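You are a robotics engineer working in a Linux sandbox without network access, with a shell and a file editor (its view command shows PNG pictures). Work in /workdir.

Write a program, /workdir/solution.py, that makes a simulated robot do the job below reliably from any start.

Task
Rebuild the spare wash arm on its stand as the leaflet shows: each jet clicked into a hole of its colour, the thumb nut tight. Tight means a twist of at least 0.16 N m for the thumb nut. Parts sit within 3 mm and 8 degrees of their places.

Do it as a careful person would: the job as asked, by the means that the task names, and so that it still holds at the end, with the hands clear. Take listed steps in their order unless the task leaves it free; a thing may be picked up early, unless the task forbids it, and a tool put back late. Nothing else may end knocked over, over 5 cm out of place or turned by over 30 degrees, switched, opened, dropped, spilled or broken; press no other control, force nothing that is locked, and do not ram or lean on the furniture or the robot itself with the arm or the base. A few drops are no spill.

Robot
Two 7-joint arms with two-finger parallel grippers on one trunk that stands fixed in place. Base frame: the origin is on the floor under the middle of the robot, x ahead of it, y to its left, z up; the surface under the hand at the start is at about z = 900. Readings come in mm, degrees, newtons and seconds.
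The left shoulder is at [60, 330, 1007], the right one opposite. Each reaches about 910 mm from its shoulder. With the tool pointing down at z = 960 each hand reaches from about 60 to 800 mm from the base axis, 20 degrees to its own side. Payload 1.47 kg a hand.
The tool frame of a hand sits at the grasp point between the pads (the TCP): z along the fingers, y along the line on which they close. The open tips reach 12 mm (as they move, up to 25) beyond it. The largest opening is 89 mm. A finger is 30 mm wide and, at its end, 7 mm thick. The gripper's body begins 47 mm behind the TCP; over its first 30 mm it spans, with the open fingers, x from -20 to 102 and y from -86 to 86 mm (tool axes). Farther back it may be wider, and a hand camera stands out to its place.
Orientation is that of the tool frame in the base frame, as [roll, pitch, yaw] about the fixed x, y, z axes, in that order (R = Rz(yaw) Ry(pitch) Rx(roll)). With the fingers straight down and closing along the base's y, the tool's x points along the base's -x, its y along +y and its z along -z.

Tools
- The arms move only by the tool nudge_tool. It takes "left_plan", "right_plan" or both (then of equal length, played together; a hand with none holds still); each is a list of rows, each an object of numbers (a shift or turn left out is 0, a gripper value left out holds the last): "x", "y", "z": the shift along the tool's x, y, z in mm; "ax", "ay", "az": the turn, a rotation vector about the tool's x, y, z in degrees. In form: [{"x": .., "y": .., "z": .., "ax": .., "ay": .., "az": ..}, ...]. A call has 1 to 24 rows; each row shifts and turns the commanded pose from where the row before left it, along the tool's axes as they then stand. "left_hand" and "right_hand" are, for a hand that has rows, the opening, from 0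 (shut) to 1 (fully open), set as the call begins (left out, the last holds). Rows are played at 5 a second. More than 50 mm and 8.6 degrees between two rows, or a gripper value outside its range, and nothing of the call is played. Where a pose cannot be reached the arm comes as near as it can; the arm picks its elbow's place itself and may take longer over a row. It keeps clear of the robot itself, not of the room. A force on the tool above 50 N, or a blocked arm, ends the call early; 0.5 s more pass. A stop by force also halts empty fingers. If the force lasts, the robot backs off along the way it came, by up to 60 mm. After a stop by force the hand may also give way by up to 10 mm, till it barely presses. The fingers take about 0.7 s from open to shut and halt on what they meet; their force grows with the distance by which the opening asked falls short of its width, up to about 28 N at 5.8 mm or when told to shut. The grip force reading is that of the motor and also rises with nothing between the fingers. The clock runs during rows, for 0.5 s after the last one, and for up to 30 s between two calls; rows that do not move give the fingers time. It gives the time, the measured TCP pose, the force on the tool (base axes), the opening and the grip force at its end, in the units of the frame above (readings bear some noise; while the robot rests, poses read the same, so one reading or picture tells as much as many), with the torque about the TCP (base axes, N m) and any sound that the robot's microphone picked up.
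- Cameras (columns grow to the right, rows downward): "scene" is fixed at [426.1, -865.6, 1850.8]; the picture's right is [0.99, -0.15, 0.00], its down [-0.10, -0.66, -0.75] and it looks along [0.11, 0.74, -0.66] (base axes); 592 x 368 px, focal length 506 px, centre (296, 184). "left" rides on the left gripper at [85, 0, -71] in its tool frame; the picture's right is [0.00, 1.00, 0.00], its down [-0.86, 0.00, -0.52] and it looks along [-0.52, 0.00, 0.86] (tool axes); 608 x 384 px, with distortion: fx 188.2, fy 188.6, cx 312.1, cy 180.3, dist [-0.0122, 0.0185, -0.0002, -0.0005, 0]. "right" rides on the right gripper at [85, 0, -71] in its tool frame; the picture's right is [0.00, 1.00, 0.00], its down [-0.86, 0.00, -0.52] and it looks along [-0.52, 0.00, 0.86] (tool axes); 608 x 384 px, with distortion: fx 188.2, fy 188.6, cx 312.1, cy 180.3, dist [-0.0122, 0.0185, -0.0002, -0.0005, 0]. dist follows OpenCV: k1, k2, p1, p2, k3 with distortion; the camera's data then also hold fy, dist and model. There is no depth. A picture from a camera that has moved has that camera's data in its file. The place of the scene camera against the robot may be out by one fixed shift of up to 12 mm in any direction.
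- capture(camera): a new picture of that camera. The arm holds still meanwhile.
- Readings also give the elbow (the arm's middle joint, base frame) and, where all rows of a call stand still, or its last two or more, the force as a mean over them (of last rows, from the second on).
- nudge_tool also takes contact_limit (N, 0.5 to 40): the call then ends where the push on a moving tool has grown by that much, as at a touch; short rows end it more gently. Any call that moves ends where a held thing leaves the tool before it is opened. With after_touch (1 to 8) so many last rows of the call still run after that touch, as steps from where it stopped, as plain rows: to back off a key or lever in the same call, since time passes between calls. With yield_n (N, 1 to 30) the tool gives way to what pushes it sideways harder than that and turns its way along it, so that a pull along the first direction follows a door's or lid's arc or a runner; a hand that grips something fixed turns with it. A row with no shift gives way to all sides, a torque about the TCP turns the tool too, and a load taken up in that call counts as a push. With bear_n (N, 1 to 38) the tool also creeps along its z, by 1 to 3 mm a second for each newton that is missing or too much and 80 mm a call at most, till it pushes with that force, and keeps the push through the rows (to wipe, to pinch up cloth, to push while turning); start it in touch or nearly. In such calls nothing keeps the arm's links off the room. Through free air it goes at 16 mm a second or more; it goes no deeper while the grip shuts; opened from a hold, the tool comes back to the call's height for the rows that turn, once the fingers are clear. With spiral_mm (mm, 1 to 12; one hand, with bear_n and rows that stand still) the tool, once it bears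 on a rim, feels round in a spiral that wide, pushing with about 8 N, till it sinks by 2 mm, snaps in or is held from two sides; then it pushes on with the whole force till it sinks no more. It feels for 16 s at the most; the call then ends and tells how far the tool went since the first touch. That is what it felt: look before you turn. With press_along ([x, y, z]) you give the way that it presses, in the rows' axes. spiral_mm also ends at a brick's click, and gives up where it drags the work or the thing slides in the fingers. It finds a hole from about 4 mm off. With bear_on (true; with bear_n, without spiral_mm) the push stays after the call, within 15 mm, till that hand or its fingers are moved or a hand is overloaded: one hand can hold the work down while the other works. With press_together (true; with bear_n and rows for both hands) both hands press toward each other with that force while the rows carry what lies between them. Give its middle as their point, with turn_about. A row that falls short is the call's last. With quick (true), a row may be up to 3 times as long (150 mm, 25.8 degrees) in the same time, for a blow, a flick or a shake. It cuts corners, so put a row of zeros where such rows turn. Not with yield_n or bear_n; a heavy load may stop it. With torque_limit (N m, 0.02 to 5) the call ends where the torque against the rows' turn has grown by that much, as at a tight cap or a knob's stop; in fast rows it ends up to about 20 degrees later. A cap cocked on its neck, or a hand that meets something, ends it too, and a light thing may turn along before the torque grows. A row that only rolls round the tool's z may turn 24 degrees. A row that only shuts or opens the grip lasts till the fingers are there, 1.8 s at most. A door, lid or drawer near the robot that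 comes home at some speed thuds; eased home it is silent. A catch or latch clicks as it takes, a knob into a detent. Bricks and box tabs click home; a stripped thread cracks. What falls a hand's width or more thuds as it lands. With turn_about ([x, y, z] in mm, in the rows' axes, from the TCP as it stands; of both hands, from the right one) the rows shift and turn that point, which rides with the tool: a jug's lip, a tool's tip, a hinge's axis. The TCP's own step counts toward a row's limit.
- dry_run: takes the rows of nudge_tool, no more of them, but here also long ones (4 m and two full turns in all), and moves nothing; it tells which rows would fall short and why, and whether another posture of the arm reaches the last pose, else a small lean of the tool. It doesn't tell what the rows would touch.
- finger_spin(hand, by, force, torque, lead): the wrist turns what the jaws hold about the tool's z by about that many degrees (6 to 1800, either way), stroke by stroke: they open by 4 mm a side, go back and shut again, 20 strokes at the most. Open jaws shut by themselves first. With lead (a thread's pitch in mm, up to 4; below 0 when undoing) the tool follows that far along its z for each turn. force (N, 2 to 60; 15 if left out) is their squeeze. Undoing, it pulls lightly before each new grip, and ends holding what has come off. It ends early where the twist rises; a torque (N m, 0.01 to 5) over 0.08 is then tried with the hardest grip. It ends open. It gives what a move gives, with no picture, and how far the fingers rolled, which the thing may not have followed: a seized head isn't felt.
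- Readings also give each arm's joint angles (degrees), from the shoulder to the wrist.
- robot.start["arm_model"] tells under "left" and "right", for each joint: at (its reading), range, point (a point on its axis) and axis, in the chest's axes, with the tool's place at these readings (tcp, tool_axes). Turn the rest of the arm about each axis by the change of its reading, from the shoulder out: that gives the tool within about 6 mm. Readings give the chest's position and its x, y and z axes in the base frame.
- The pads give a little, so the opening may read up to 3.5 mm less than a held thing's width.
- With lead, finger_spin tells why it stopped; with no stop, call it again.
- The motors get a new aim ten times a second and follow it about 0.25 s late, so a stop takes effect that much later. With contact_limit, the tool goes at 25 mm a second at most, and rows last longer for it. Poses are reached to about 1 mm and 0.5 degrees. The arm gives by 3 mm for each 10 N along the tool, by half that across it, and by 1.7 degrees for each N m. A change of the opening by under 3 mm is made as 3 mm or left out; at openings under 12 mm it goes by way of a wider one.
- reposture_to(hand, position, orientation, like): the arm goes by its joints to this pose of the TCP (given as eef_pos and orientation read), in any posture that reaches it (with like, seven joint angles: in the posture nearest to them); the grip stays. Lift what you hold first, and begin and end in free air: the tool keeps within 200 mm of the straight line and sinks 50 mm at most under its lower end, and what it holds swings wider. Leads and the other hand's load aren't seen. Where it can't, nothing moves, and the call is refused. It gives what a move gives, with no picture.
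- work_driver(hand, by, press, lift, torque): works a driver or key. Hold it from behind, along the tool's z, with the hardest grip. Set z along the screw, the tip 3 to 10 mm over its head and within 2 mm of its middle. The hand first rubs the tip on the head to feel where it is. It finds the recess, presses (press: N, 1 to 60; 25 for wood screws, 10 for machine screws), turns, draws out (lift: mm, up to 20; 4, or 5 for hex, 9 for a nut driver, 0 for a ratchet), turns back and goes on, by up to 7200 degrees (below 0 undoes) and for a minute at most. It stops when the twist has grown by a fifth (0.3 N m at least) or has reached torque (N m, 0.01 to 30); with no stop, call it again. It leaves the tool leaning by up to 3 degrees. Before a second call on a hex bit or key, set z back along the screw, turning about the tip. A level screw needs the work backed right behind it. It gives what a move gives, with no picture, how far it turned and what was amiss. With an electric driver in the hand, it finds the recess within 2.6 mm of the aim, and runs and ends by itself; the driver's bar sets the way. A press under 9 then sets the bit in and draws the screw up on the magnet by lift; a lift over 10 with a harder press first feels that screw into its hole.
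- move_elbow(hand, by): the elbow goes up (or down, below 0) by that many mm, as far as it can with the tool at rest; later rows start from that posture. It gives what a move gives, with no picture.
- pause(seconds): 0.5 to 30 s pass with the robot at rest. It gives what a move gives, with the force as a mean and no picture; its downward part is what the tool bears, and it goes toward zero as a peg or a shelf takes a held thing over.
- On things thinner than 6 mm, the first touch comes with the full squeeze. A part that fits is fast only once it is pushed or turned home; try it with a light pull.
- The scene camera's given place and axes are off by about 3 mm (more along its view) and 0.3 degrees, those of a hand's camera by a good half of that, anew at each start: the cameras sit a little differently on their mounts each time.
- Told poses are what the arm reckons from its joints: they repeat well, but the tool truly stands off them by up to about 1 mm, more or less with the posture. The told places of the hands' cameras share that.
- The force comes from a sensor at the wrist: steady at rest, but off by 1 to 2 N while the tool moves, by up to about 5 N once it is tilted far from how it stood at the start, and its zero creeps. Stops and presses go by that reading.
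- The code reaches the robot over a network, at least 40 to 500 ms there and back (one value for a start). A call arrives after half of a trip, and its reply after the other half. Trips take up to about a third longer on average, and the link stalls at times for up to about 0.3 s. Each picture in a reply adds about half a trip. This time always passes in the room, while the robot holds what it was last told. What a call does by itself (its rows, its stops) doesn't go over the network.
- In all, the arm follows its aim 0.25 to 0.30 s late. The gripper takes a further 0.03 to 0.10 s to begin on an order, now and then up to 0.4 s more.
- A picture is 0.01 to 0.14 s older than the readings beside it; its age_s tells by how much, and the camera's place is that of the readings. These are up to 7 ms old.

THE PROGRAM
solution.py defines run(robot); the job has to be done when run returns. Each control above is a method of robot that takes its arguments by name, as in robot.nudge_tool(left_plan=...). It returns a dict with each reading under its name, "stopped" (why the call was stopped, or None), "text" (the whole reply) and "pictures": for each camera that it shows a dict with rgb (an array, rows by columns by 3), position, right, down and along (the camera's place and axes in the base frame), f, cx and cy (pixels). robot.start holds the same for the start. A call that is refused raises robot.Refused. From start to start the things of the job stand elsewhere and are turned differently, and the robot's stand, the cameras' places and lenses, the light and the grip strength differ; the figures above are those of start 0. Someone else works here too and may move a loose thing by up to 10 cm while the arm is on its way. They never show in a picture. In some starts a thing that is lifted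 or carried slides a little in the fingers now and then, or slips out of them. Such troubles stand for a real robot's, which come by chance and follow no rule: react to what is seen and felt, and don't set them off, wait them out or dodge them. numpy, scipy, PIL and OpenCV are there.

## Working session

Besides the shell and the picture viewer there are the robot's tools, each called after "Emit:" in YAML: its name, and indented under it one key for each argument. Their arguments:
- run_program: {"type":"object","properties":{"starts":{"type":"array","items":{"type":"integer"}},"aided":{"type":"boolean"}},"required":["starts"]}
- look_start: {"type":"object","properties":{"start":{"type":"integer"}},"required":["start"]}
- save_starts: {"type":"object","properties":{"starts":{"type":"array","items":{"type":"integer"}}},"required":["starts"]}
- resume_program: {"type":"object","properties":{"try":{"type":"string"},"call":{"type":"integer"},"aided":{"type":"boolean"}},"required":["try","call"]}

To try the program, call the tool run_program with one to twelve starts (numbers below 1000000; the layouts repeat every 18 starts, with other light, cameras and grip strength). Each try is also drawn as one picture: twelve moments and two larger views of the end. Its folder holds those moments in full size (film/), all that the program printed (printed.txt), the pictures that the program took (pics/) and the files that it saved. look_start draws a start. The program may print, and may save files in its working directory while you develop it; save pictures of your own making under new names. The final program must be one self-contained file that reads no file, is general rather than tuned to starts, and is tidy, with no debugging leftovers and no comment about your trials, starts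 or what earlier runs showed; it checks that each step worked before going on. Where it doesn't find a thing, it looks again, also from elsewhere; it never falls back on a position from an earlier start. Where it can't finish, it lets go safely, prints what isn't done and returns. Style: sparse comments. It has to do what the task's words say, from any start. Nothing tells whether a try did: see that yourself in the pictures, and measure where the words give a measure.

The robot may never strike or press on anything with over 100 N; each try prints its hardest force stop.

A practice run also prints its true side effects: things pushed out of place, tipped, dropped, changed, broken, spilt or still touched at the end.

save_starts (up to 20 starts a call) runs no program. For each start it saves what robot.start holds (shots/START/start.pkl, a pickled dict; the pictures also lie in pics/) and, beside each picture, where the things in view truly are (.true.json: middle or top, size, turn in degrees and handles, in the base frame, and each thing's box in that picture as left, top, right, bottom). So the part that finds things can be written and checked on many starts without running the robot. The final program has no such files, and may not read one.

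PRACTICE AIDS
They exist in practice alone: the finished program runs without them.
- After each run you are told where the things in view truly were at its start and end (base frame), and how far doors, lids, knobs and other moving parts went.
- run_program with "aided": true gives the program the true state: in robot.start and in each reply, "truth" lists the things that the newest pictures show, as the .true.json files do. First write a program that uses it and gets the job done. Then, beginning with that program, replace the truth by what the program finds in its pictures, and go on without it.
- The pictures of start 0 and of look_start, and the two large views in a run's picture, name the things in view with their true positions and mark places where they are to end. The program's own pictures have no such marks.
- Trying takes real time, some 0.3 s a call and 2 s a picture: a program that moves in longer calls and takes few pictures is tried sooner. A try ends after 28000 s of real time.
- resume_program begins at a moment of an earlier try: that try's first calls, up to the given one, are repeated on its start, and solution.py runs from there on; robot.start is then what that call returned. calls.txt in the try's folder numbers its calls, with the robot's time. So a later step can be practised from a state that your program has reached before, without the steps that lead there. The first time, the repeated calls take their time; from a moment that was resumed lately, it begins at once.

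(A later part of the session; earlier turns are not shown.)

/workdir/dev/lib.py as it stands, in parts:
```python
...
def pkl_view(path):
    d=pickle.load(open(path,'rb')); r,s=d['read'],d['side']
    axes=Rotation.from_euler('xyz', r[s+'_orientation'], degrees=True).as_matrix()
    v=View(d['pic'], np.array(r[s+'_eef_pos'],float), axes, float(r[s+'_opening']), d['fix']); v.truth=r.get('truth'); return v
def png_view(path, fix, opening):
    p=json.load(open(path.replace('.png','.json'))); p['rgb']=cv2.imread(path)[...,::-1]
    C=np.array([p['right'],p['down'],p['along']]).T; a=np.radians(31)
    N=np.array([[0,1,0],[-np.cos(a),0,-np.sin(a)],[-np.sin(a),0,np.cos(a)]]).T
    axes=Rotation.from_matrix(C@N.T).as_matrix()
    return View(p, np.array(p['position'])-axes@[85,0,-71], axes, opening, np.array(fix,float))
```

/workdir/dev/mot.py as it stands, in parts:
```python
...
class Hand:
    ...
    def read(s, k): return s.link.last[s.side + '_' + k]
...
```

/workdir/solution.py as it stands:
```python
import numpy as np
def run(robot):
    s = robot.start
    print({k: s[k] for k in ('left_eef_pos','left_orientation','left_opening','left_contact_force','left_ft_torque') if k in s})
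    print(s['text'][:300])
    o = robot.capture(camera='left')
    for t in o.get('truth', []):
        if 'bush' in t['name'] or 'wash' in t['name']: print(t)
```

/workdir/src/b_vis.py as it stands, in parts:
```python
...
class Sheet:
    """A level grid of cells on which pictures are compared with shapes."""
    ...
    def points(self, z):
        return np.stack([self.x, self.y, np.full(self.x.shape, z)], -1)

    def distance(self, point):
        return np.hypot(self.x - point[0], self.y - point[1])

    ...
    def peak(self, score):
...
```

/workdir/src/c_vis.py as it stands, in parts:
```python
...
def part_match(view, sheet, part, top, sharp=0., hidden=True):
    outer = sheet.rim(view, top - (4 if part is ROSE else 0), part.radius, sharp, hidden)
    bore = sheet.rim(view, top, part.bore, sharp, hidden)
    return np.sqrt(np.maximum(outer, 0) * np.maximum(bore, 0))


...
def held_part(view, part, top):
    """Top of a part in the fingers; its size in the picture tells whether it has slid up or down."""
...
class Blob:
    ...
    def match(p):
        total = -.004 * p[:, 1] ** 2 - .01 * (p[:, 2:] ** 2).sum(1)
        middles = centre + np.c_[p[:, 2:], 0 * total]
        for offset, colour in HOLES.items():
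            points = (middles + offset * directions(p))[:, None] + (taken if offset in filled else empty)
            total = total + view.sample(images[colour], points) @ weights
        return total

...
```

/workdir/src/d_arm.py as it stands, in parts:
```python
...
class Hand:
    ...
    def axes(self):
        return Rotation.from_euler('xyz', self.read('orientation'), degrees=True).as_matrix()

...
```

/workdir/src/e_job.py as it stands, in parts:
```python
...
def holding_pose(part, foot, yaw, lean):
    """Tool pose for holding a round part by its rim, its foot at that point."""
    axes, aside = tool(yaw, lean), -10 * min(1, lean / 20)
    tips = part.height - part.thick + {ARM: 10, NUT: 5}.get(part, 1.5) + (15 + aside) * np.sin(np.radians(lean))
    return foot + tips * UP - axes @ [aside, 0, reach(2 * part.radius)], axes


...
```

```bash
cd /workdir; cp final_v4.py solution.py; cat src/f_jets.py
```

```text
Hold = namedtuple('Hold', 'head axis')
Grasp = namedtuple('Grasp', 'point axes centre width')
JET_WIDTH, JET_LENGTH, JET_PLAY, JET_RELEASE = 18, 25, 10, 25
FINGERTIP = reach(JET_WIDTH)
PAD_SPOTS = np.array(list(product(np.arange(-12.5, 13, 1.25), [0], FINGERTIP - np.arange(1.6, 8.6, .8))))
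ROCK = np.radians(3.5)


def plumb(lean):
    """The downward direction in the frame of a tool with that lean."""
    return -tool(0, lean)[2]


def lean_of(down):
    return float(np.degrees(np.arctan2(-down[0], down[2])))


def overhang(heads, down):
    """How far the fingers reach below a point between them."""
    return 15 * abs(down[0]) + FINGERTIP * down[2] - heads @ down


def laying_lean(axis):
    """The lean at which a held jet lies about level."""
    return 0. if abs(axis[1]) > .5 else float(np.clip(wrap(lean_of(axis) - 90, 180), -30, 55))


def pad_margin(points):
    return np.minimum(15 - abs(points[..., 0]), FINGERTIP - points[..., 2])


def head_grasps(jet, direct):
    """Ways across the head, to set the jet in a hole or else to lay it down, with a worth for each pad spot."""
    side = unit(np.cross(jet.axis, UP + [1e-3, 0, 0]))
    frame = np.array([np.cross(jet.axis, side), side, -jet.axis]).T
    for lean in (15, 30, 45, 60, 70, 75, 80, 85) if direct else (*range(-135, -29, 15), *range(45, 151, 15)):
        line = PAD_SPOTS[:, None] + np.linspace(-3.8, HEAD, 8)[:, None] * plumb(lean)
        worth = np.clip(pad_margin(line) / 3.5, 0, 1).mean(1)
        if direct:
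            below = overhang(PAD_SPOTS, plumb(lean))
            worth = np.where(below > 11, 0, worth - .02 * np.maximum(below - 7.5, 0) - abs(lean - 35) / 250)
        else:
            worth -= .015 * np.maximum(overhang(PAD_SPOTS, plumb(laying_lean(plumb(lean)))) - 9, 0)
        for roll in range(0, 360, 15):
            yield Grasp(None, frame @ tool(roll, lean), jet.head, JET_WIDTH), worth


def lengthwise_grasps(jet):
    """Ways from end to end, or across a slanting head's edges, for a jet whose sides are hemmed in."""
    level, slope = unit(at(jet.axis, 0)), abs(jet.axis[2])
    for flip, lean in product((-90, 90), (0, -15, 15, -30, 30)):
        axes = tool(azimuth(level) + flip, lean)
        if slope < .4:
            for tilt in (np.degrees(np.cross(level, jet.axis)), np.zeros(3))[:1 + (0 < slope < .25)]:
                yield (Grasp(None, turn(tilt) @ axes, jet.head + (TIP - HEAD) / 2 * jet.axis, JET_LENGTH),
                       .8 * np.clip((pad_margin(PAD_SPOTS) + 1) / 6, 0, 1))
        elif slope < .95:
            yield Grasp(None, axes, jet.head, JET_WIDTH + 4), .6 * np.clip(pad_margin(PAD_SPOTS) / 6, 0, 1)


def held_blob(view, colour, head, scene):
    """The pixels of a held jet; between the fingers its side is often too dark to show colour."""
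    blob = Blob(view, colour, head, 27)
    slot = abs((blob.eye + blob.rays * norm(head - blob.eye) - view.tcp) @ view.axes[:, 1]) < 7
    level = view.rgb.max(2)[blob.where]
    backdrop = np.percentile(level[slot & (blob.cover < .2)], 60)
    cap = cv2.morphologyEx(view.cover(colour), cv2.MORPH_CLOSE, np.ones((9, 9), np.uint8))[blob.where]
    dark = np.clip((.8 - level / backdrop) / .35, 0, 1) * (cap < blob.cover + .3)
    if scene.block is not None:
        for z in (scene.table, scene.table + TRAY_RIM):
            slot &= abs(scene.block.outside(blob.level(z)) - 10) > 17
    blob.weight = blob.weight * np.where(dark > blob.cover + .2, .6 * slot, 1)
    blob.cover = np.maximum(blob.cover, dark)
    for z in (scene.bar_top - BAR_TOP, scene.bar_top, scene.bar_top + 14):
        blob.ignore(scene.bar.outside(blob.level(z)) < 0)
    return blob


def held_jet(view, colour, hold, scene):
    """The jet's present seat in the fingers, where it may have slid."""
    head, axis = view.tcp + view.axes @ hold.head, view.axes @ hold.axis
    blobs = [held_blob(view, colour, head, scene)]
    fits = [fit_jet(blobs, lambda p: (head + view.axes @ p, axis), -slid * view.axes[2], [1., 1.5, 1.])
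            for slid in (0, 3, 6, 9)]
    score, seen, _ = max(fits, key=lambda fit: fit[0] - .01 * norm(fit[1] - head))
    note('in hand', score, (seen - head) @ view.axes, 0)  #D
    truth('jet', seen, axis=axis)  #D
    return Hold((seen - view.tcp) @ view.axes, hold.axis) if score > .55 else hold


class JetFinder(Hub):
    """Keeping track of the mounted arm and the jets."""

    def seated_jet(self, view, offset, play=5):
        """The head of a jet that the picture shows upright in that hole, or None."""
        head = self.scene.hole(offset) + (HEAD + 1) * UP
        blob = Blob(view, HOLES[offset], head, 17 + play)
        blob.ignore((view.free[blob.where] < 1) & (blob.cover < .5))
        bodies = JET_BODIES[0], ((HEAD, 12), (HEAD + 1, 12))
        score, seen, _ = fit_jet([blob], lambda p: (at(p, head[2]), -UP), head[:2], .3, bodies)
        note('sits', offset, score, seen - head)  #D
        return seen if score > .62 and apart(seen, head) < play else None

    def sits(self, view, offset):
        return bool(view and self.see_bar(view)) and self.seated_jet(view, offset) is not None

    def search_jets(self, colour):
        """Survey the bench again, further afield and under the arm until a jet of that colour shows."""
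        scene = self.scene
        views = [self.find_bar_again(self.use(self.right))]
        for hand, places, swing in ((self.right, SURVEY, 0), (self.right, WIDER_SURVEY, 0),
                                    (self.right, SURVEY, 1), (self.left, SURVEY, 0), (self.left, WIDER_SURVEY, 0)):
            if swing:
                self.turn_bar(76 if scene.bar.angle > 96 else 116)
                views = []
            views += self.survey(hand, places)
            self.list_jets(views)
            if any(jet.colour == colour for jet in scene.jets):
                return
        raise Trouble(f'no {colour} jet is found')

    def study(self, hand, jet):
        """Measure a loose jet from close by; tells whether it is still there."""
        scene, views = self.scene, []
        for angle in (0, 180, 270, 90, 225, 315):
            eye = jet.head + 70 * heading(angle) + 170 * UP
            sight = jet.head + np.linspace(.22, .45, 4)[:, None] * (eye - jet.head)
            if len(views) < 2 and scene.bar.outside(sight).min() > 14:
                views += filter(None, [self.overlook(hand, eye)])
        seen = views and self.measure_jet(views, jet.colour, jet.head)
        if not seen or norm(seen.head - jet.head) > 22:
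            return False
        jet.head, jet.axis, jet.racked = seen.head, seen.axis, seen.racked
        truth('jet', jet.head, axis=jet.axis)  #D
        return True

    def see_jet(self, view, jet):
        """Correct the jet's place from a picture taken just over it; tells whether it is still there."""
        blob = Blob(view, jet.colour, jet.head + 3 * jet.axis)
        blob.ignore((view.free[blob.where] < 1) & (blob.cover < .5))
        if self.scene.block is not None and self.scene.block.outside(jet.head) > 0:
            blob.ignore((self.scene.block.outside(blob.level(self.scene.table + BLOCK_TOP)) < 0) & (blob.cover < .5))
        score, head, axis = fit_jet([blob], lambda p: (jet.head + [*p[:2], 0], turn(5 * p[2] * UP) @ jet.axis),
                                    np.zeros(3), [.2, .2, 1.5], JET_BODIES[:1] if jet.racked else JET_BODIES)
        note('over jet', score, head - jet.head)  #D
        if score < .6 or apart(head, jet.head) > 6:
            return False
        jet.head, jet.axis = head, axis
        truth('jet', jet.head, axis=jet.axis)  #D
        return True

    def turn_bar(self, angle):
        """Swing the mounted arm with a finger on each side of it."""
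        hand, scene = self.use(self.left), self.scene
        self.find_bar_again(hand)
        poses = [(scene.hole(offset) + (reach(50) + 33) * UP, tool(scene.bar.angle + flip))
                 for offset, flip in product((115, 155, 75), (180, 0))]
        above = self.travel_to_any(hand, poses, 50)
        if not above:
            raise Trouble('the arm cannot be turned')
        point = above[0] - 45 * UP
        hand.feel(point)
        hand.grip(2 * BAR_HALF[1] + 5)
        steps = np.linspace(0, angle - scene.bar.angle, int(abs(angle - scene.bar.angle) / 2) + 2)
        hand.play(rows_of([turned(hand.pose, scene.stand, step) for step in steps]) + [{}] * 4, contact_limit=5)
        scene.bar = Box(scene.stand, (azimuth(hand.axes[:, 0])) % 180, BAR_HALF)
        hand.grip(50)
        hand.rise(point[2] + 45)
        self.find_bar_again(hand)


class JetPlanner(JetFinder):
    """Choosing how to take a jet and how to bring it to a hole."""

    def __init__(self, robot):
        super().__init__(robot)
        self.tried = []

    def ranked(self, hand, jet, options, daring):
        """The grasps that keep the gripper clear of everything, best first; daring ones may brush a rim."""
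        scene, queue = self.scene, []
        tried = [axes for head, axes in self.tried if norm(head - jet.head) < 8]
        for index, (grasp, worth) in enumerate(options):
            axes = grasp.axes
            if axes[2, 2] < -.45 and abs(axes[2, 1]) < .55 and hand.chain.in_reach(jet.head, axes):
                wring = wrap(azimuth(np.cross(UP, axes[:, 1])) - hand.bearing(jet.head))
                cost = (wring / 200) ** 2 + abs(axes[2, 1]) + scene.overreach((jet.head, axes)) / 100
                cost += .3 * sum(np.trace(axes.T @ other) > 2.85 for other in tried)
                heappush(queue, (cost - worth.max(), index, grasp, worth))
        while queue:
            cost, index, grasp, worth = heappop(queue)
            if grasp.point is not None:
                yield grasp
                continue
            good = np.flatnonzero(worth > .3)
            poses = [(grasp.centre - grasp.axes @ spot, grasp.axes) for spot in PAD_SPOTS[good]]
            balls = np.r_[gripper_balls(grasp.width + JET_PLAY), gripper_balls(grasp.width)[:40]]
            if poses and (clear := scene.clearance(poses, balls, jet, 1.5 - daring / 2) > .5 - daring).any():
                left = np.where(clear, worth[good] - .3 * (scene.clearance(poses, balls, jet, 3.5) < .5), -9)
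                grasp = grasp._replace(point=poses[left.argmax()][0])
                heappush(queue, (cost + worth.max() - left.max(), index, grasp, worth))

    def first_feasible(self, hand, jet, options, then, daring=0):
        """The best grasp that the arm can reach and for which then(state, hold) finds a sequel."""
        scene = self.scene
        for grasp in islice(self.ranked(hand, jet, options, daring), 40):
            above = grasp.point + 30 * UP, grasp.axes
            there = scene.route(hand, self.state(hand), above, gripper_balls(grasp.width + JET_PLAY))
            if there and hand.chain.follow(there[1][1], [(grasp.point, grasp.axes)], scene.table) is not None:
                if then(there[1], Hold((jet.head - grasp.point) @ grasp.axes, jet.axis @ grasp.axes)):
                    note('grasp', jet.colour, jet.head, grasp.width, 'yaw', azimuth(np.cross(UP, grasp.axes[:, 1])), 'lean', lean_of(-grasp.axes[2]), lean_of(jet.axis @ grasp.axes), (jet.head - grasp.point) @ grasp.axes)  #D
                    return grasp

    def look_pose(self, hole, axes, hold):
        """A pose from which the camera sees the hole just past the fingertips."""
        point = hole + 38 * UP - axes @ hold.head
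        eye, corner = point + axes @ CAMERA, point + axes @ [15, 0, FINGERTIP]
        sighted = eye + (corner - eye) * (eye[2] - hole[2]) / (eye[2] - corner[2])
        return point + hole - sighted - 20 * unit(at(axes[:, 0] + axes[:, 2], 0)), axes

    def plan_insertion(self, hand, state, hold, offsets):
        """A free hole and the tool's axes for setting the held jet in it."""
        scene, lean = self.scene, lean_of(hold.axis)
        balls, square = gripper_balls(JET_RELEASE), scene.bar.angle - 90
        seated, yaws = max(HEAD, overhang(hold.head, hold.axis)) + 1, square + np.arange(-75, 76, 15)
        for offset in sorted(offsets, key=lambda o: o * -hand.out):
            hole = scene.hole(offset)
            heights = 38, seated, seated - abs(offset) * ROCK - 2
            for yaw in sorted(yaws, key=lambda y: abs(y - square) + .8 * abs(y - hand.bearing(hole))):
                axes = tool(yaw, lean)
                look = self.look_pose(hole, axes, hold)
                over, low, sunk = [(hole + height * UP - axes @ hold.head, axes) for height in heights]
                if (not hand.chain.in_reach(over[0] + 10 * UP, axes) or scene.overreach(over) > 10
                        or scene.clearance([*between(look, over, 12), low], balls, slack=3).min() < .5
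                        or scene.clearance([sunk], gripper_balls(JET_WIDTH), ARM)[0] < 4):
                    continue
                there = scene.route(hand, state, look, balls)
                if there and hand.chain.follow(there[1][1], [*between(look, over), sunk], scene.table) is not None:
                    return offset, yaw

    def plan_laying(self, hand, state, hold):
        """The pose that lays the held jet on a free spot, its stem toward the robot."""
        scene, lean = self.scene, laying_lean(hold.axis)
        balls = gripper_balls(JET_LENGTH + JET_PLAY)
        height = max(9, overhang(hold.head, plumb(lean)))
        for spot in self.free_spots(hand, (390, 420, 450, 480), range(0, 360 * hand.out, 30 * hand.out))[:8]:
            def cost(yaw):
                again = azimuth(tool(yaw, lean) @ -hold.axis)
                return wrap(yaw - hand.bearing(spot)) ** 2 + 2 * wrap(again - hand.bearing(spot)) ** 2

            for yaw in sorted(range(-180, 180, 15), key=cost)[:8]:
                axes = tool(yaw, lean)
                low = spot + (height + 1) * UP - axes @ hold.head, axes
                clear = scene.clearance([low], balls, slack=8)[0] > .5
                there = clear and scene.route(hand, state, (low[0] + 25 * UP, axes), balls)
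                if there and hand.chain.follow(there[1][1], [low], scene.table) is not None:
                    return low


class Job(JetPlanner):
    """Setting the jets and pressing them home."""

    def __init__(self, robot):
        super().__init__(robot)
        self.clicked, self.misses, self.borne = set(), [], []

    def take(self, hand, jet, grasp):
        """Lift the jet; gives its seat in the fingers, or None."""
        axes, opening, planned = grasp.axes, grasp.width + JET_PLAY, jet.head
        self.tried.append((jet.head, axes))
        self.travel(hand, grasp.point + 30 * UP, axes, opening)
        if not self.see_jet(hand.look(), jet):
            return None
        point = grasp.point + jet.head - planned
        hand.settle(point + 14 * UP, axes, .5, contact_limit=3)
        blocked = hand.feel(point, axes, 3, 3) and hand.point[2] > point[2] + 2
        if not blocked:
            hand.settle(point, axes, .5, contact_limit=3)
            hand.grip(0)
        note('took', blocked, hand.point - point, hand.opening, hand.read('contact_force'))  #D
        if blocked or abs(hand.opening + 1.5 - grasp.width) > (3.5 if grasp.width == JET_WIDTH else 12):
            hand.grip(opening)
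            hand.rise(point[2] + 30)
            return None
        head = (jet.head - hand.point) @ hand.axes
        head[1] = (planned - grasp.centre) @ axes[:, 1]
        hold = Hold(head, jet.axis @ axes)
        hand.carry([jet.head, jet.head + 10 * jet.axis], 9)
        self.scene.jets.remove(jet)
        hand.rise(point[2] + 32)
        self.check_hold(hand)
        return hold

    def lay_down(self, hand, colour, hold):
        plan = self.plan_laying(hand, self.state(hand), hold)
        if not plan:
            self.unwind(hand)
            plan = self.plan_laying(hand, self.state(hand), hold)
        if not plan:
            raise Trouble('there is no room to lay a jet down')
        point, axes = plan
        self.travel(hand, point + 25 * UP, axes)
        hand.feel(point - 4 * UP, axes, 3, 3)
        self.scene.jets.append(Jet(colour, at(hand.point + axes @ hold.head, self.scene.table + 9), axes @ hold.axis))
        hand.grip(hand.opening + 14)
        hand.rise(point[2] + 40)

    def relocate(self, hand, jet, daring=0):
        """Lay an awkward jet where it is easy to take; tells whether there was a way to try."""
        grasps = [*head_grasps(jet, False), *lengthwise_grasps(jet)]
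        grasp = self.first_feasible(hand, jet, grasps, lambda *held: self.plan_laying(hand, *held), daring)
        hold = grasp and self.take(hand, jet, grasp)
        if hold:
            self.lay_down(hand, jet.colour, hold)
        elif grasp:
            self.lose(jet)
        return bool(grasp)

    def lose(self, jet):
        note('LOST', jet.colour, jet.head)  #D
        self.misses.append(jet.head)
        self.search_jets(jet.colour)

    def sight_hole(self, hand, colour, hold, offset, yaw):
        """See the held jet and its hole in one picture."""
        for _ in range(3):
            self.travel(hand, *self.look_pose(self.scene.hole(offset), tool(yaw, lean_of(hold.axis)), hold))
            view, expected = hand.look(), self.scene.hole(offset)
            hold = held_jet(view, colour, hold, self.scene)
            found = self.see_bar(view, view.tcp + view.axes @ hold.head)
            if not found:
                self.find_bar_again(hand)
            elif apart(self.scene.hole(offset), expected) < 10:
                hole = found[0] + offset * found[1]
                ring = colour_ring(view, hole, colour, 3)
                note('hole', offset, hole, None if ring is None else ring - hole)  #D
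                return hold, hole if ring is None else ring
        raise Trouble(f'a {colour} hole is not seen')

    def insert(self, hand, colour, hold, offsets):
        """Set the held jet in one of these holes, or lay it down again."""
        for ahead in (0, 0, 2, -2):
            plan = overhang(hold.head, hold.axis) < 14 and self.plan_insertion(hand, self.state(hand), hold, offsets)
            if not plan:
                break
            offset, yaw = plan
            hold, hole = self.sight_hole(hand, colour, hold, offset, yaw)
            axes, sink = tool(yaw, lean_of(hold.axis)), abs(offset) * ROCK
            seated = max(HEAD + 1, overhang(hold.head, hold.axis))
            base = hole - axes @ hold.head + ahead * heading(yaw)
            hand.move(base + 36 * UP, axes, 20, contact_limit=5)
            hand.settle(base + (TIP + 4) * UP, axes, .35, contact_limit=3)
            for force in (3, 6):
                hand.feel(base + (seated - sink - 3) * UP, axes, force, 2)
                self.check_hold(hand)
                height = hand.point[2] - base[2] + .05 * (abs(offset) - 45)
                note('insert', offset, 'yaw', yaw, 'seated', seated, height, hand.point - base, hand.read('contact_force'))  #D
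                if height < seated + 1.5:
                    break
            if height < TIP - 3.5:
                return self.release(hand, hold, offset, base[2] + seated)
            hand.rise(base[2] + 38)
        self.lay_down(hand, colour, hold)

    def release(self, hand, hold, offset, level):
        scene, axes = self.scene, hand.axes
        hand.move(at(hand.point, level), stride=3)
        hand.grip(JET_RELEASE)
        scene.filled.add(offset)
        if self.link.snaps > len(self.clicked):
            self.clicked.add(offset)
        hand.rise(level + 30)
        self.travel(hand, *self.look_pose(scene.hole(offset), axes, hold))
        if not self.sits(hand.look(), offset) and not self.inspect(hand, offset):
            scene.filled.remove(offset)
            raise Slipped('a jet did not stay in its hole')

    def inspect(self, hand, offset):
        """Look straight down on a hole; tells whether a jet sits in it."""
        self.find_bar_again(hand)
        return self.sits(self.overlook(hand, self.scene.hole(offset) + [-20, 0, 185]), offset)

    def drag(self, hand, jet):
        """Straddle a jet that lies against a rim and draw it into the open; tells whether there was a way."""
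        scene, start = self.scene, at(jet.head, self.scene.table + TRAY_RIM + 1.5 + FINGERTIP)

        def room(angle, distance):
            return scene.room(start + distance * heading(angle), jet)

        def cost(angle):
            return 15 * abs(heading(angle) @ jet.axis) - room(angle, 35) - room(angle, 15)

        for angle in sorted(range(0, 360, 15), key=cost):
            for yaw in sorted((angle - 90, angle + 90), key=lambda y: abs(wrap(y - hand.bearing(start)))):
                axes, shift = tool(yaw), 35 * heading(angle)
                sweep = between((start, axes), (start + shift, axes), 6)
                if (room(angle, 8) > room(angle, 0) + 2 and jet.head[2] < scene.table + 12
                        and scene.clearance(sweep, gripper_balls(28), jet, 1).min() > .5
                        and self.try_travel(hand, start + 30 * UP, axes, 28)):
                    note('drag', jet.colour, jet.head, angle)  #D
                    if not self.see_jet(hand.look(), jet):
                        self.lose(jet)
                        return True
                    hand.settle(at(jet.head, start[2] + 10), axes, contact_limit=3)
                    hand.feel(at(jet.head, start[2] - .5), axes, 3, 2)
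                    hand.grip(JET_WIDTH + 2)
                    hand.feel(hand.point + shift, axes, 6, 3)
                    jet.head = at(hand.point, jet.head[2])
                    hand.grip(30)
                    hand.rise(start[2] + 30)
                    return True
        return False

    def make_room(self, hand, jet):
        """Free a jet that cannot be taken: turn the arm away, drag the jet out or move a neighbour."""
        scene = self.scene
        self.misses.append(jet.head)
        angle = self.roomy_angle([jet])
        if abs(angle - scene.bar.angle) > 6 and scene.bar.outside(jet.head) < 70:
            return self.turn_bar(angle)
        if self.drag(hand, jet):
            return None
        others = [other for other in scene.jets if other is not jet and not other.racked]
        for other in sorted(others, key=lambda j: norm(j.head - jet.head)):
            if norm(other.head - jet.head) < 60 and self.study(hand, other):
                if self.relocate(hand, other) or self.drag(hand, other):
                    return None
        if any(self.relocate(hand, jet, daring) for daring in (1, 2, 3)):
            return None
        if scene.bar.outside(jet.head) < 130:
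            self.turn_bar(76 if scene.bar.angle > 96 else 116)
        self.unwind(self.use(hand))

    def bring_jet(self, colour, offsets):
        """One step toward a jet of this colour in one of these holes."""
        jets = [jet for jet in self.scene.jets if jet.colour == colour]
        if not jets:
            return self.search_jets(colour)
        jet = min(jets, key=lambda j: (sum(norm(j.head - miss) < 15 for miss in self.misses) // 2, j.racked))
        hand = self.use(self.left if jet.head[1] > 150 else self.right)
        if abs(hand.read('joint angles')[2]) > 25:
            self.unwind(hand)
        if not jet.racked and not self.study(hand, jet):
            return self.lose(jet)
        grasp = self.first_feasible(hand, jet, head_grasps(jet, True),
                                    lambda state, hold: self.plan_insertion(hand, state, hold, offsets))
        if grasp:
            hold = self.take(hand, jet, grasp)
            return self.insert(hand, colour, hold, offsets) if hold else self.lose(jet)
        if jet.racked or not self.relocate(hand, jet):
            self.make_room(hand, jet)

    def hover(self, hand, offset):
        """Sight a jet between the fingers and shut them over it; gives the pose at which they meet it, or None."""
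        scene, poses = self.scene, []
        head = scene.hole(offset) + (HEAD + 1) * UP
        for lean, swing in sorted(product((0, 10, 20, 30), range(-90, 91, 30)), key=lambda o: o[0] + abs(o[1]) / 10):
            axes = tool(hand.bearing(head) + swing, lean)
            point = head + HEAD * UP - axes @ [-15 * (lean > 0), 0, reach(0)]
            if (scene.clearance([(point - (abs(offset) * ROCK + 2) * UP, axes)], gripper_balls(0), ARM, 4)[0] > 3
                    and hand.chain.in_reach(point + 45 * UP, axes)):
                poses.append((point + 30 * UP, axes))
        above = self.travel_to_any(hand, poses, JET_RELEASE)
        seen = above and self.seated_jet(hand.look(), offset, 10)
        hand.grip(0)
        return None if seen is None else (above[0] - 30 * UP + seen - head, above[1])

    def press(self, offsets):
        """Click these jets home; a pair is pressed at once so that the stand cannot tip."""
        hands = [self.left if offset > 0 else self.right for offset in offsets]
        if len(hands) == 1:
            self.use(hands[0])
        poses = [self.hover(hand, offset) for hand, offset in zip(hands, offsets)]
        if all(poses):
            for hand, (point, axes) in zip(hands, poses):
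                hand.settle(point + 4 * UP, axes, .7, contact_limit=3)
            wanted = len(self.clicked.union(offsets))
            lowest, push = self.bear(hands, 44, lambda: self.link.snaps >= wanted)
            sunk = np.mean([point[2] - low[2] for low, (point, _) in zip(lowest, poses)])
            note('pressed', offsets, self.link.snaps, wanted, sunk)  #D
            for hand, (point, _) in zip(hands, poses):
                hand.rise(point[2] + 30)
            # A jet that is down and bears the whole push time after time is home, even unheard.
            self.borne += [offsets] * bool(push > 37 and -1 < sunk < 5 + abs(sum(offsets)) * ROCK)
            if self.link.snaps >= wanted or self.borne.count(offsets) > 2:
                self.link.snaps = wanted
                return self.clicked.update(offsets)
        for hand, offset in zip(hands, offsets):
            if not self.inspect(self.use(hand), offset):
                self.scene.filled.remove(offset)

    def fit_jets(self, colour):
        holes = [offset for offset in HOLES if HOLES[offset] == colour]
        for _ in range(12 * len(holes)):
            empty = [offset for offset in holes if offset not in self.scene.filled]
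            loose = [offset for offset in holes if offset not in self.clicked]
            try:
                if empty:
                    self.bring_jet(colour, empty)
                elif loose:
                    self.press(loose[:1] if colour == 'blue' else holes)
                else:
                    return
            except Slipped:
                note('SLIPPED')  #D
                self.search_jets(colour)
        raise Trouble(f'a {colour} jet does not go in')

    def rebuild(self):
        self.get_bearings()
        for part in (RING, ARM, BUSH, ROSE, NUT):
            dump(self)  #D
            self.mount(part)
        dump(self)  #D
        self.link.snaps = 0
        self.search_jets(COLOURS[0])
        for colour in COLOURS:
            self.fit_jets(colour)
            dump(self)  #D

    def left_to_do(self):
        return ([part.name for part in (RING, ARM, BUSH, ROSE, NUT) if part not in self.scene.mounted]
                + [f'{colour} jet' for offset, colour in HOLES.items() if offset not in self.clicked])

    def stand_down(self, hand):
        """Put back what the hand holds, let go and withdraw."""
        scene = self.scene
        on_spindle = apart(hand.point, scene.stand) < 30 and hand.point[2] < scene.table + SPINDLE_TOP + 22
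        if len(hand.load) and not on_spindle:
            try:
                self.put_back(hand)
            except Trouble:
                hand.feel(at(hand.point, scene.table + 10))
        if len(hand.load):
            hand.grip(hand.opening + 12)
        if norm(hand.point - hand.rest[0]) > 20:
            hand.rise(scene.table + 170)
            self.park(hand)


def run(robot):
    job = Job(robot)
    try:
        job.rebuild()
    except (Trouble, robot.Refused) as trouble:
        print(f'Stopped, as {trouble}. Not done: {", ".join(job.left_to_do())}.')
    for hand in (job.left, job.right):
        try:
            job.stand_down(hand)
        except (Trouble, robot.Refused) as trouble:
            print(f'The {hand.side} hand is not parked: {trouble}.')
```

```bash
cd /workdir; ls runs | wc -l; grep -h "in hand" runs/*/log.txt | grep -v jet | awk '{print $5,$6,($NF=="None")}' | sort | uniq -c; grep -l "in hand .* None" runs/*/log.txt | tail -30; nproc
```

```text
152
      1 0.63 [-0.7 0
      1 0.63 [-1.9 0
      1 0.67 [0.1 0
      1 0.71 [-0.1 0
      1 0.71 [-0.3 0
      1 0.71 [-0.8 0
      1 0.73 [-0.4 0
      1 0.73 [0.3 0
      1 0.74 [-0. 0
      1 0.74 [-0.1 0
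      1 0.74 [-0.4 0
      1 0.74 [-4.1 0
      2 0.74 [0.1 0
      6 0.75 [ 0
      2 0.75 [-0.1 0
      1 0.75 [-0.3 0
      2 0.75 [0.1 0
      2 0.75 [0.2 0
      1 0.75 [0.3 0
      1 0.75 [0.4 0
      2 0.76 [ 0
      2 0.76 [-0. 0
      1 0.76 [-0.2 0
      2 0.76 [-0.3 0
      4 0.76 [0.1 0
      2 0.76 [0.2 0
      1 0.76 [0.3 0
      2 0.76 [0.4 0
      7 0.77 [ 0
      1 0.77 [-0. 0
      4 0.77 [-0.1 0
      1 0.77 [-0.3 0
      1 0.77 [-0.5 0
      4 0.77 [0.1 0
      5 0.77 [0.2 0
      1 0.77 [0.3 0
      2 0.77 [0.4 0
      1 0.77 [0.5 0
      3 0.78 [ 0
      2 0.78 [-0. 0
      2 0.78 [-0.1 0
      1 0.78 [-0.6 0
      7 0.78 [0.1 0
      5 0.78 [0.2 0
      3 0.78 [0.3 0
      1 0.78 [0.5 0
      1 0.78 [0.7 0
      7 0.79 [ 0
      1 0.79 [-0. 0
      4 0.79 [-0.1 0
      2 0.79 [-0.3 0
      1 0.79 [-1.3 0
      2 0.79 [0. 0
      5 0.79 [0.1 0
      6 0.79 [0.2 0
      2 0.79 [0.3 0
      1 0.79 [0.4 0
      1 0.79 [0.5 0
      5 0.8 [ 0
      1 0.8 [-0. 0
      2 0.8 [-0.1 0
      2 0.8 [-0.2 0
      4 0.8 [0. 0
      2 0.8 [0.1 0
      3 0.8 [0.2 0
      1 0.8 [0.3 0
      3 0.8 [0.4 0
      1 0.8 [0.6 0
      1 0.8 [0.8 0
      3 0.81 [ 0
      2 0.81 [-0. 0
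      3 0.81 [-0.1 0
      1 0.81 [-0.2 0
      2 0.81 [-0.3 0
      1 0.81 [-0.4 0
      1 0.81 [-0.5 0
      1 0.81 [-1.1 0
      1 0.81 [0. 0
      6 0.81 [0.1 0
      1 0.81 [0.2 0
      4 0.81 [0.3 0
      3 0.81 [0.4 0
      2 0.82 [ 0
      4 0.82 [-0. 0
      7 0.82 [-0.1 0
      3 0.82 [-0.2 0
      1 0.82 [-0.5 0
      2 0.82 [0. 0
      2 0.82 [0.1 0
      3 0.82 [0.2 0
      3 0.82 [0.3 0
      1 0.82 [0.4 0
      2 0.83 [ 0
      1 0.83 [-0. 0
      1 0.83 [-0.1 0
      3 0.83 [-0.2 0
      3 0.83 [-0.3 0
      1 0.83 [-0.8 0
      1 0.83 [0. 0
      3 0.83 [0.1 0
      2 0.83 [0.2 0
      3 0.83 [0.3 0
      1 0.83 [0.4 0
      1 0.83 [0.5 0
      1 0.84 [ 0
      2 0.84 [-0. 0
      1 0.84 [-0.1 0
      2 0.84 [-0.2 0
      1 0.84 [-0.4 0
      1 0.84 [0. 0
      2 0.84 [0.1 0
      2 0.84 [0.2 0
      1 0.84 [0.3 0
      1 0.84 [0.7 0
      1 0.85 [ 0
      1 0.85 [-0.1 0
      2 0.85 [-0.2 0
      1 0.85 [-0.3 0
      1 0.85 [-0.4 0
      1 0.85 [-0.5 0
      1 0.85 [-0.9 0
      1 0.85 [0.4 0
      1 0.85 [0.6 0
      4 0.86 [-0.2 0
      2 0.86 [-0.3 0
      1 0.86 [-0.5 0
      1 0.86 [1. 0
      3 0.87 [ 0
      2 0.87 [-0. 0
      2 0.87 [-0.1 0
      3 0.87 [-0.2 0
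      1 0.87 [-0.4 0
      1 0.87 [-0.5 0
      1 0.87 [0.5 0
      1 0.87 [0.6 0
      3 0.88 [ 0
      1 0.88 [-0. 0
      2 0.88 [-0.1 0
      4 0.88 [-0.2 0
      2 0.88 [-0.3 0
      2 0.88 [-0.5 0
      1 0.88 [-0.9 0
      1 0.88 [0. 0
      1 0.89 [ 0
      1 0.89 [-0.1 0
      1 0.89 [-0.6 0
      1 0.89 [-1. 0
      1 0.89 [0. 0
      3 0.9 [ 0
      1 0.9 [-0. 0
      3 0.9 [-0.1 0
      3 0.9 [-0.2 0
      2 0.9 [-0.3 0
      2 0.9 [-0.6 0
      1 0.9 [0. 0
      1 0.9 [0.1 0
      2 0.9 [0.2 0
      2 0.91 [ 0
      1 0.91 [-0. 0
      1 0.91 [-0.3 0
      1 0.91 [-0.7 0
      1 0.92 [-0.1 0
      1 0.92 [-0.2 0
      1 0.92 [-0.4 0
      1 0.92 [-0.7 0
      2 0.92 [0.3 0
      2 0.93 [-0. 0
      4 0.93 [-0.1 0
      1 0.93 [-0.2 0
      3 0.93 [-0.3 0
      1 0.93 [0.4 0
      1 0.94 [-0.1 0
     71 bearing ring 0
     57 hub bush 0
     53 rinse rose 0
     47 thumb nut 0
     72 wash arm 0
      2 wash arm 1
runs/017_start13/log.txt
runs/032_start108/log.txt
2
```

```bash
cd /workdir; grep -h "err .* dz .* tilt" runs/*/log.txt | awk '{print $4,$5,"tilt",$NF}' | sort | uniq -c | awk '{printf "%s; ", $0}' | tr -s ' '; echo; grep -h "in hand \(bearing\|hub\|rinse\|thumb\)" runs/*/log.txt | grep -v " -\?0\. *\]" | cut -c1-80 | head -20; ls dev; ls runs/031*/ 2>/dev/null | head -20; ls runs | cut -c1-3 | sort | uniq -c | tr '\n' ' '; find runs -name 'p*.pkl' | wc -l
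```

```text
 48 bearing ring tilt 0; 22 bearing ring tilt 1; 1 bearing ring tilt 14; 38 hub bush tilt 0; 19 hub bush tilt 1; 37 rinse rose tilt 0; 16 rinse rose tilt 1; 59 spare wash tilt 0; 14 spare wash tilt 1; 1 spare wash tilt 20; 31 thumb nut tilt 0; 16 thumb nut tilt 1; 
#57 t108 in hand bearing ring [-1.2 0.3 2. ]
#74 t131 in hand bearing ring [2.2 0.1 3. ]
b_hold.py
b_hold2.py
b_part.py
base.py
cam.py
e1.py
e10.py
e2.py
e3.py
e4.py
e5.py
e6.py
e7.py
e8.py
e9.py
ed1.py
h138.py
hv.py
inh.py
kin.py
lib.py
lint.py
m_hub.py
m_ins.py
m_jet.py
mock.py
mont.py
mot.py
probe.py
pv.py
s200.py
s201.py
t1.py
t_bar.py
t_stand.py
t_stay.py
tv.py
calls.txt
film.png
log.txt
p007.pkl
p010.pkl
p014.pkl
p017.pkl
p023.pkl
p026.pkl
p029.pkl
p036.pkl
p039.pkl
p042.pkl
p045.pkl
p049.pkl
p058.pkl
p079.pkl
p086.pkl
printed.txt
solution.py
      1 002       1 003       1 004       1 005       1 006       1 007       1 008       1 009       6 010       1 011       1 012       2 013       1 014       1 015       6 016      12 017      12 018      12 019       2 020       1 021       1 022       1 023       1 024       1 025       6 026       4 027      12 028       1 029      12 030       1 031       9 032       4 033       3 034      12 035      12 036       6 037       1 038 4128
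```

View /workdir/runs/037_start258/film.png

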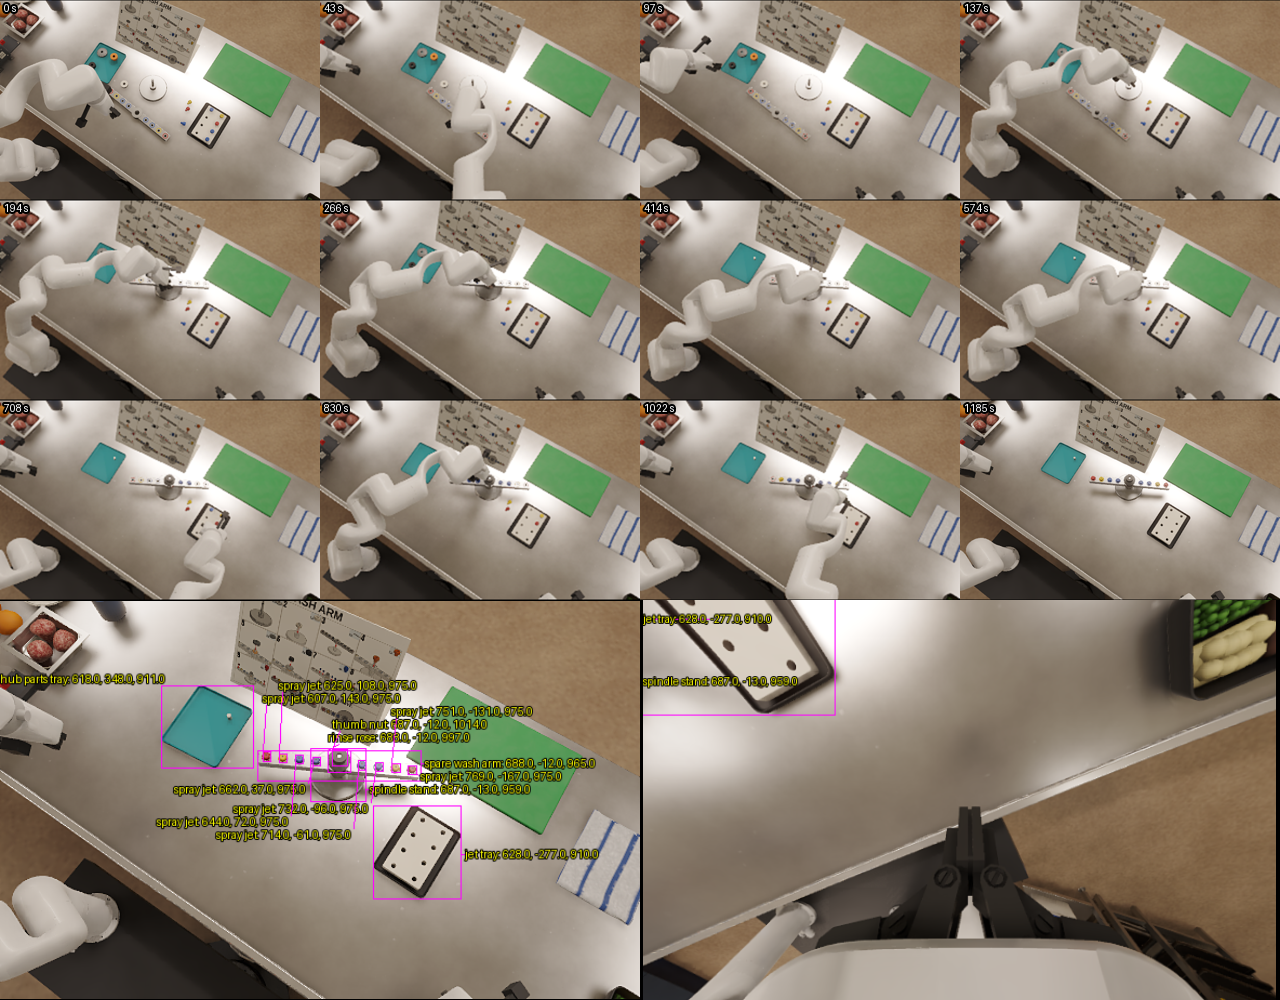

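```bash
cd /workdir; cat dev/lib.py dev/lint.py; cat dev/inh.py | head -40; grep -l "bearing ring .* tilt 14" runs/*/log.txt; grep -B6 -A12 "bearing ring .* tilt 14" $(grep -l "bearing ring .* tilt 14" runs/*/log.txt) | cut -c1-150
```

```text
import pickle, glob, json, re, sys, cv2, numpy as np
src=''.join(l for f in 'a_base b_vis c_vis d_arm e_job f_jets'.split() for l in open(f'/workdir/src/{f}.py') if not l.rstrip().endswith('#D'))
exec(src)
np.set_printoptions(suppress=True, precision=2, linewidth=200)
def pkl_view(path):
    d=pickle.load(open(path,'rb')); r,s=d['read'],d['side']
    axes=Rotation.from_euler('xyz', r[s+'_orientation'], degrees=True).as_matrix()
    v=View(d['pic'], np.array(r[s+'_eef_pos'],float), axes, float(r[s+'_opening']), d['fix']); v.truth=r.get('truth'); return v
def png_view(path, fix, opening):
    p=json.load(open(path.replace('.png','.json'))); p['rgb']=cv2.imread(path)[...,::-1]
    C=np.array([p['right'],p['down'],p['along']]).T; a=np.radians(31)
    N=np.array([[0,1,0],[-np.cos(a),0,-np.sin(a)],[-np.sin(a),0,np.cos(a)]]).T
    axes=Rotation.from_matrix(C@N.T).as_matrix()
    return View(p, np.array(p['position'])-axes@[85,0,-71], axes, opening, np.array(fix,float))
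import ast, builtins, symtable, sys, re
src=open('/workdir/solution.py').read(); tree=ast.parse(src)
top=symtable.symtable(src,'s','exec')
G={s.get_name() for s in top.get_symbols() if s.is_assigned() or s.is_imported() or s.is_namespace()}
def walk(t):
    for s in t.get_symbols():
        if s.is_global() and s.is_referenced() and s.get_name() not in G and not hasattr(builtins,s.get_name()): print('undefined',s.get_name(),t.get_name())
    for c in t.get_children(): walk(c)
walk(top)
for n in G:
    if len(re.findall(r'\b'+n+r'\b',src))<2: print('unused global',n)
for f in ast.walk(tree):
    if isinstance(f,ast.FunctionDef):
        if not f.name.startswith('__') and len(re.findall(r'\b'+f.name+r'\b',src))<2: print('unused def',f.name)
        st={x.id for x in ast.walk(f) if isinstance(x,ast.Name) and isinstance(x.ctx,ast.Store)}|{a.arg for a in f.args.args}
        ld={x.id for x in ast.walk(f) if isinstance(x,ast.Name) and isinstance(x.ctx,ast.Load)}
        for n in st-ld-{'_','self'}: print('unused local',f.name,n)
at={x.attr for x in ast.walk(tree) if isinstance(x,ast.Attribute) and isinstance(x.ctx,ast.Store)}
al={x.attr for x in ast.walk(tree) if isinstance(x,ast.Attribute) and isinstance(x.ctx,ast.Load)}
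print('attrs never read',at-al)
import glob,re,sys,numpy as np
for d in sorted(sum([glob.glob('/workdir/runs/%s*'%p) for p in sys.argv[1:]],[])):
    L=open(d+'/log.txt').read().split('\n'); n=0
    for a,b in zip(L,L[1:]):
        m=re.match(r'#(\d+) t\d+ in hand ([\d.]+) \[(.*)\] (\S+)',a); e=re.search(r'err jet \[(.*)\] tilt (\d+) (\d+)',b)
        if m and e:
            s=np.array(m[3].split(),float); er=np.array(e[1].split(),float); n+=1
            if (np.linalg.norm(s)>2 or abs(float(m[4]))>5 or np.linalg.norm(er)>2.8 or int(e[3])>2) and '017_start11' not in d: print(d[-11:],a,b.split('err')[1])
        m=re.match(r'#(\d+) t\d+ in hand ([a-z ]+) (\[(.*)\]|None)',a); e=re.search(r'\[(.*)\] dz (\S+) tilt (\d+)',b)
        if m and e and (m[3]=='None' or np.linalg.norm(np.array(m[4].split(),float))>1.5 or abs(float(e[2]))>1.5 or int(e[3])>2): print(d[-11:],a,b.split('err')[1])
runs/027_start124/log.txt
#61 t113    err rinse rose [0.8 2.4]
#61 t113    err bearing ring [0.5 3.2]
#61 t113 plan bearing ring 0.15 0 -27.67
#64 t119    err bearing ring [-2.3 2.1]
#74 t131 stays 0.58
#74 t131 in hand bearing ring [2.2 0.1 3. ]
#74 t131    err bearing ring [0.1 2.1] dz 4.9 tilt 14
#82 t139 lowered bearing ring True 118.99 [0.1 0. 0.3]
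#83 t145    > nudge_tool stopped in row 3 (left hand): it sank and bears again, or is held from two sides; the commanded pose is now the measured []
#83 t145 spiral 103.59 [ 2.4  1.4 103.6]
#84 t146 lowered bearing ring True 103.39 [-0.5 -0.1 -0.1]
#85 t151    > nudge_tool stopped in row 3 (left hand): it sank and bears again, or is held from two sides; the commanded pose is now the measured []
#85 t151 spiral 93.93 [ 1.6 2. 93.9]
#86 t152 lowered bearing ring True 93.84 [ 0.3 -0.6 0.3]
#87 t160    > nudge_tool stopped in row 3 (left hand): it sank and bears again, or is held from two sides; the commanded pose is now the measured []
#87 t160 spiral 50.06 [ 3.5 0.4 50.1]
#88 t161 lowered bearing ring False 49.99 [ 0.3 -0.3 -0.1]
#93 t166 spindle [ 0.7 -0.4 0.3] [-0.3 -0.1 -0.9]
#97 t170 spindle [ 0.1 -0.2 0.1] [0.4 0.4 0. ]
```

```bash
cd /workdir; cat > dev/tilt.py <<'EOF'
exec(open('/workdir/dev/lib.py').read())
P={p.name:p for p in (RING,BUSH,ROSE,NUT)}
def nominal(v, part):
    lean=round(np.degrees(np.arcsin(v.axes[2,0]))/10)*10
    p,a=holding_pose(part,np.zeros(3),0,lean)
    held=(-p)@a
    return v.tcp+v.axes@held+part.height*UP, lean
def best(view, part, top):
    found=[]
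    for rise in np.arange(-10., 4):
        sheet = Sheet(top, part.radius + 10, .4)
        shift = sheet.points(top[2]) - top
        likely = 1 - .1 * (shift @ view.axes[:, 1]) ** 2 - .01 * sheet.distance(top) ** 2 - .001 * rise ** 2
        centre, score = sheet.peak(part_match(view, sheet, part, top[2] + rise, .3, False) * np.maximum(likely, 0))
        found.append((score, at(centre, top[2] + rise)-top))
    return max(found,key=lambda f:f[0])
v=png_view('runs/037_start255/pics/198_left.png',np.zeros(6),36.8)
top,lean=nominal(v,BUSH); print('255',lean,held_part(v,BUSH,top),top,best(v,BUSH,top))
res={}
for log in sorted(glob.glob('runs/*/log.txt')):
    for l in open(log):
        m=re.match(r'#(\d+) t\d+ in hand ([a-z ]+) ',l)
        if m and m[2] in P:
            try: v=pkl_view(log[:-7]+'p%03d.pkl'%int(m[1]))
            except Exception as e: continue
            top,lean=nominal(v,P[m[2]]); res.setdefault(m[2],[]).append((round(best(v,P[m[2]],top)[0],2),lean))
for k,r in res.items(): print(k,len(r),sorted(r)[:10])
EOF
time python3 dev/tilt.py
```

```text
255 20 None [ 684.26   58.8  1065.14] (0.2345573304567599, array([ 2.26, -0.83,  1.  ]))
bearing ring 71 [(0.36, 0), (0.64, 0), (0.67, 0), (0.67, 0), (0.68, 0), (0.72, 0), (0.73, 0), (0.73, 10), (0.75, 0), (0.76, 0)]
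hub bush 57 [(0.75, 10), (0.77, 0), (0.79, 0), (0.79, 0), (0.8, 10), (0.81, 0), (0.81, 0), (0.82, 0), (0.83, 0), (0.84, 0)]
rinse rose 53 [(0.59, 10), (0.62, 10), (0.62, 10), (0.63, 10), (0.64, 10), (0.66, 10), (0.66, 10), (0.66, 20), (0.67, 10), (0.69, 10)]
thumb nut 47 [(0.39, 0), (0.4, 0), (0.42, 0), (0.42, 10), (0.42, 10), (0.43, 10), (0.44, 10), (0.45, 0), (0.46, 0), (0.46, 0)]
real	0m38.537s
user	0m38.317s
sys	0m0.246s
```

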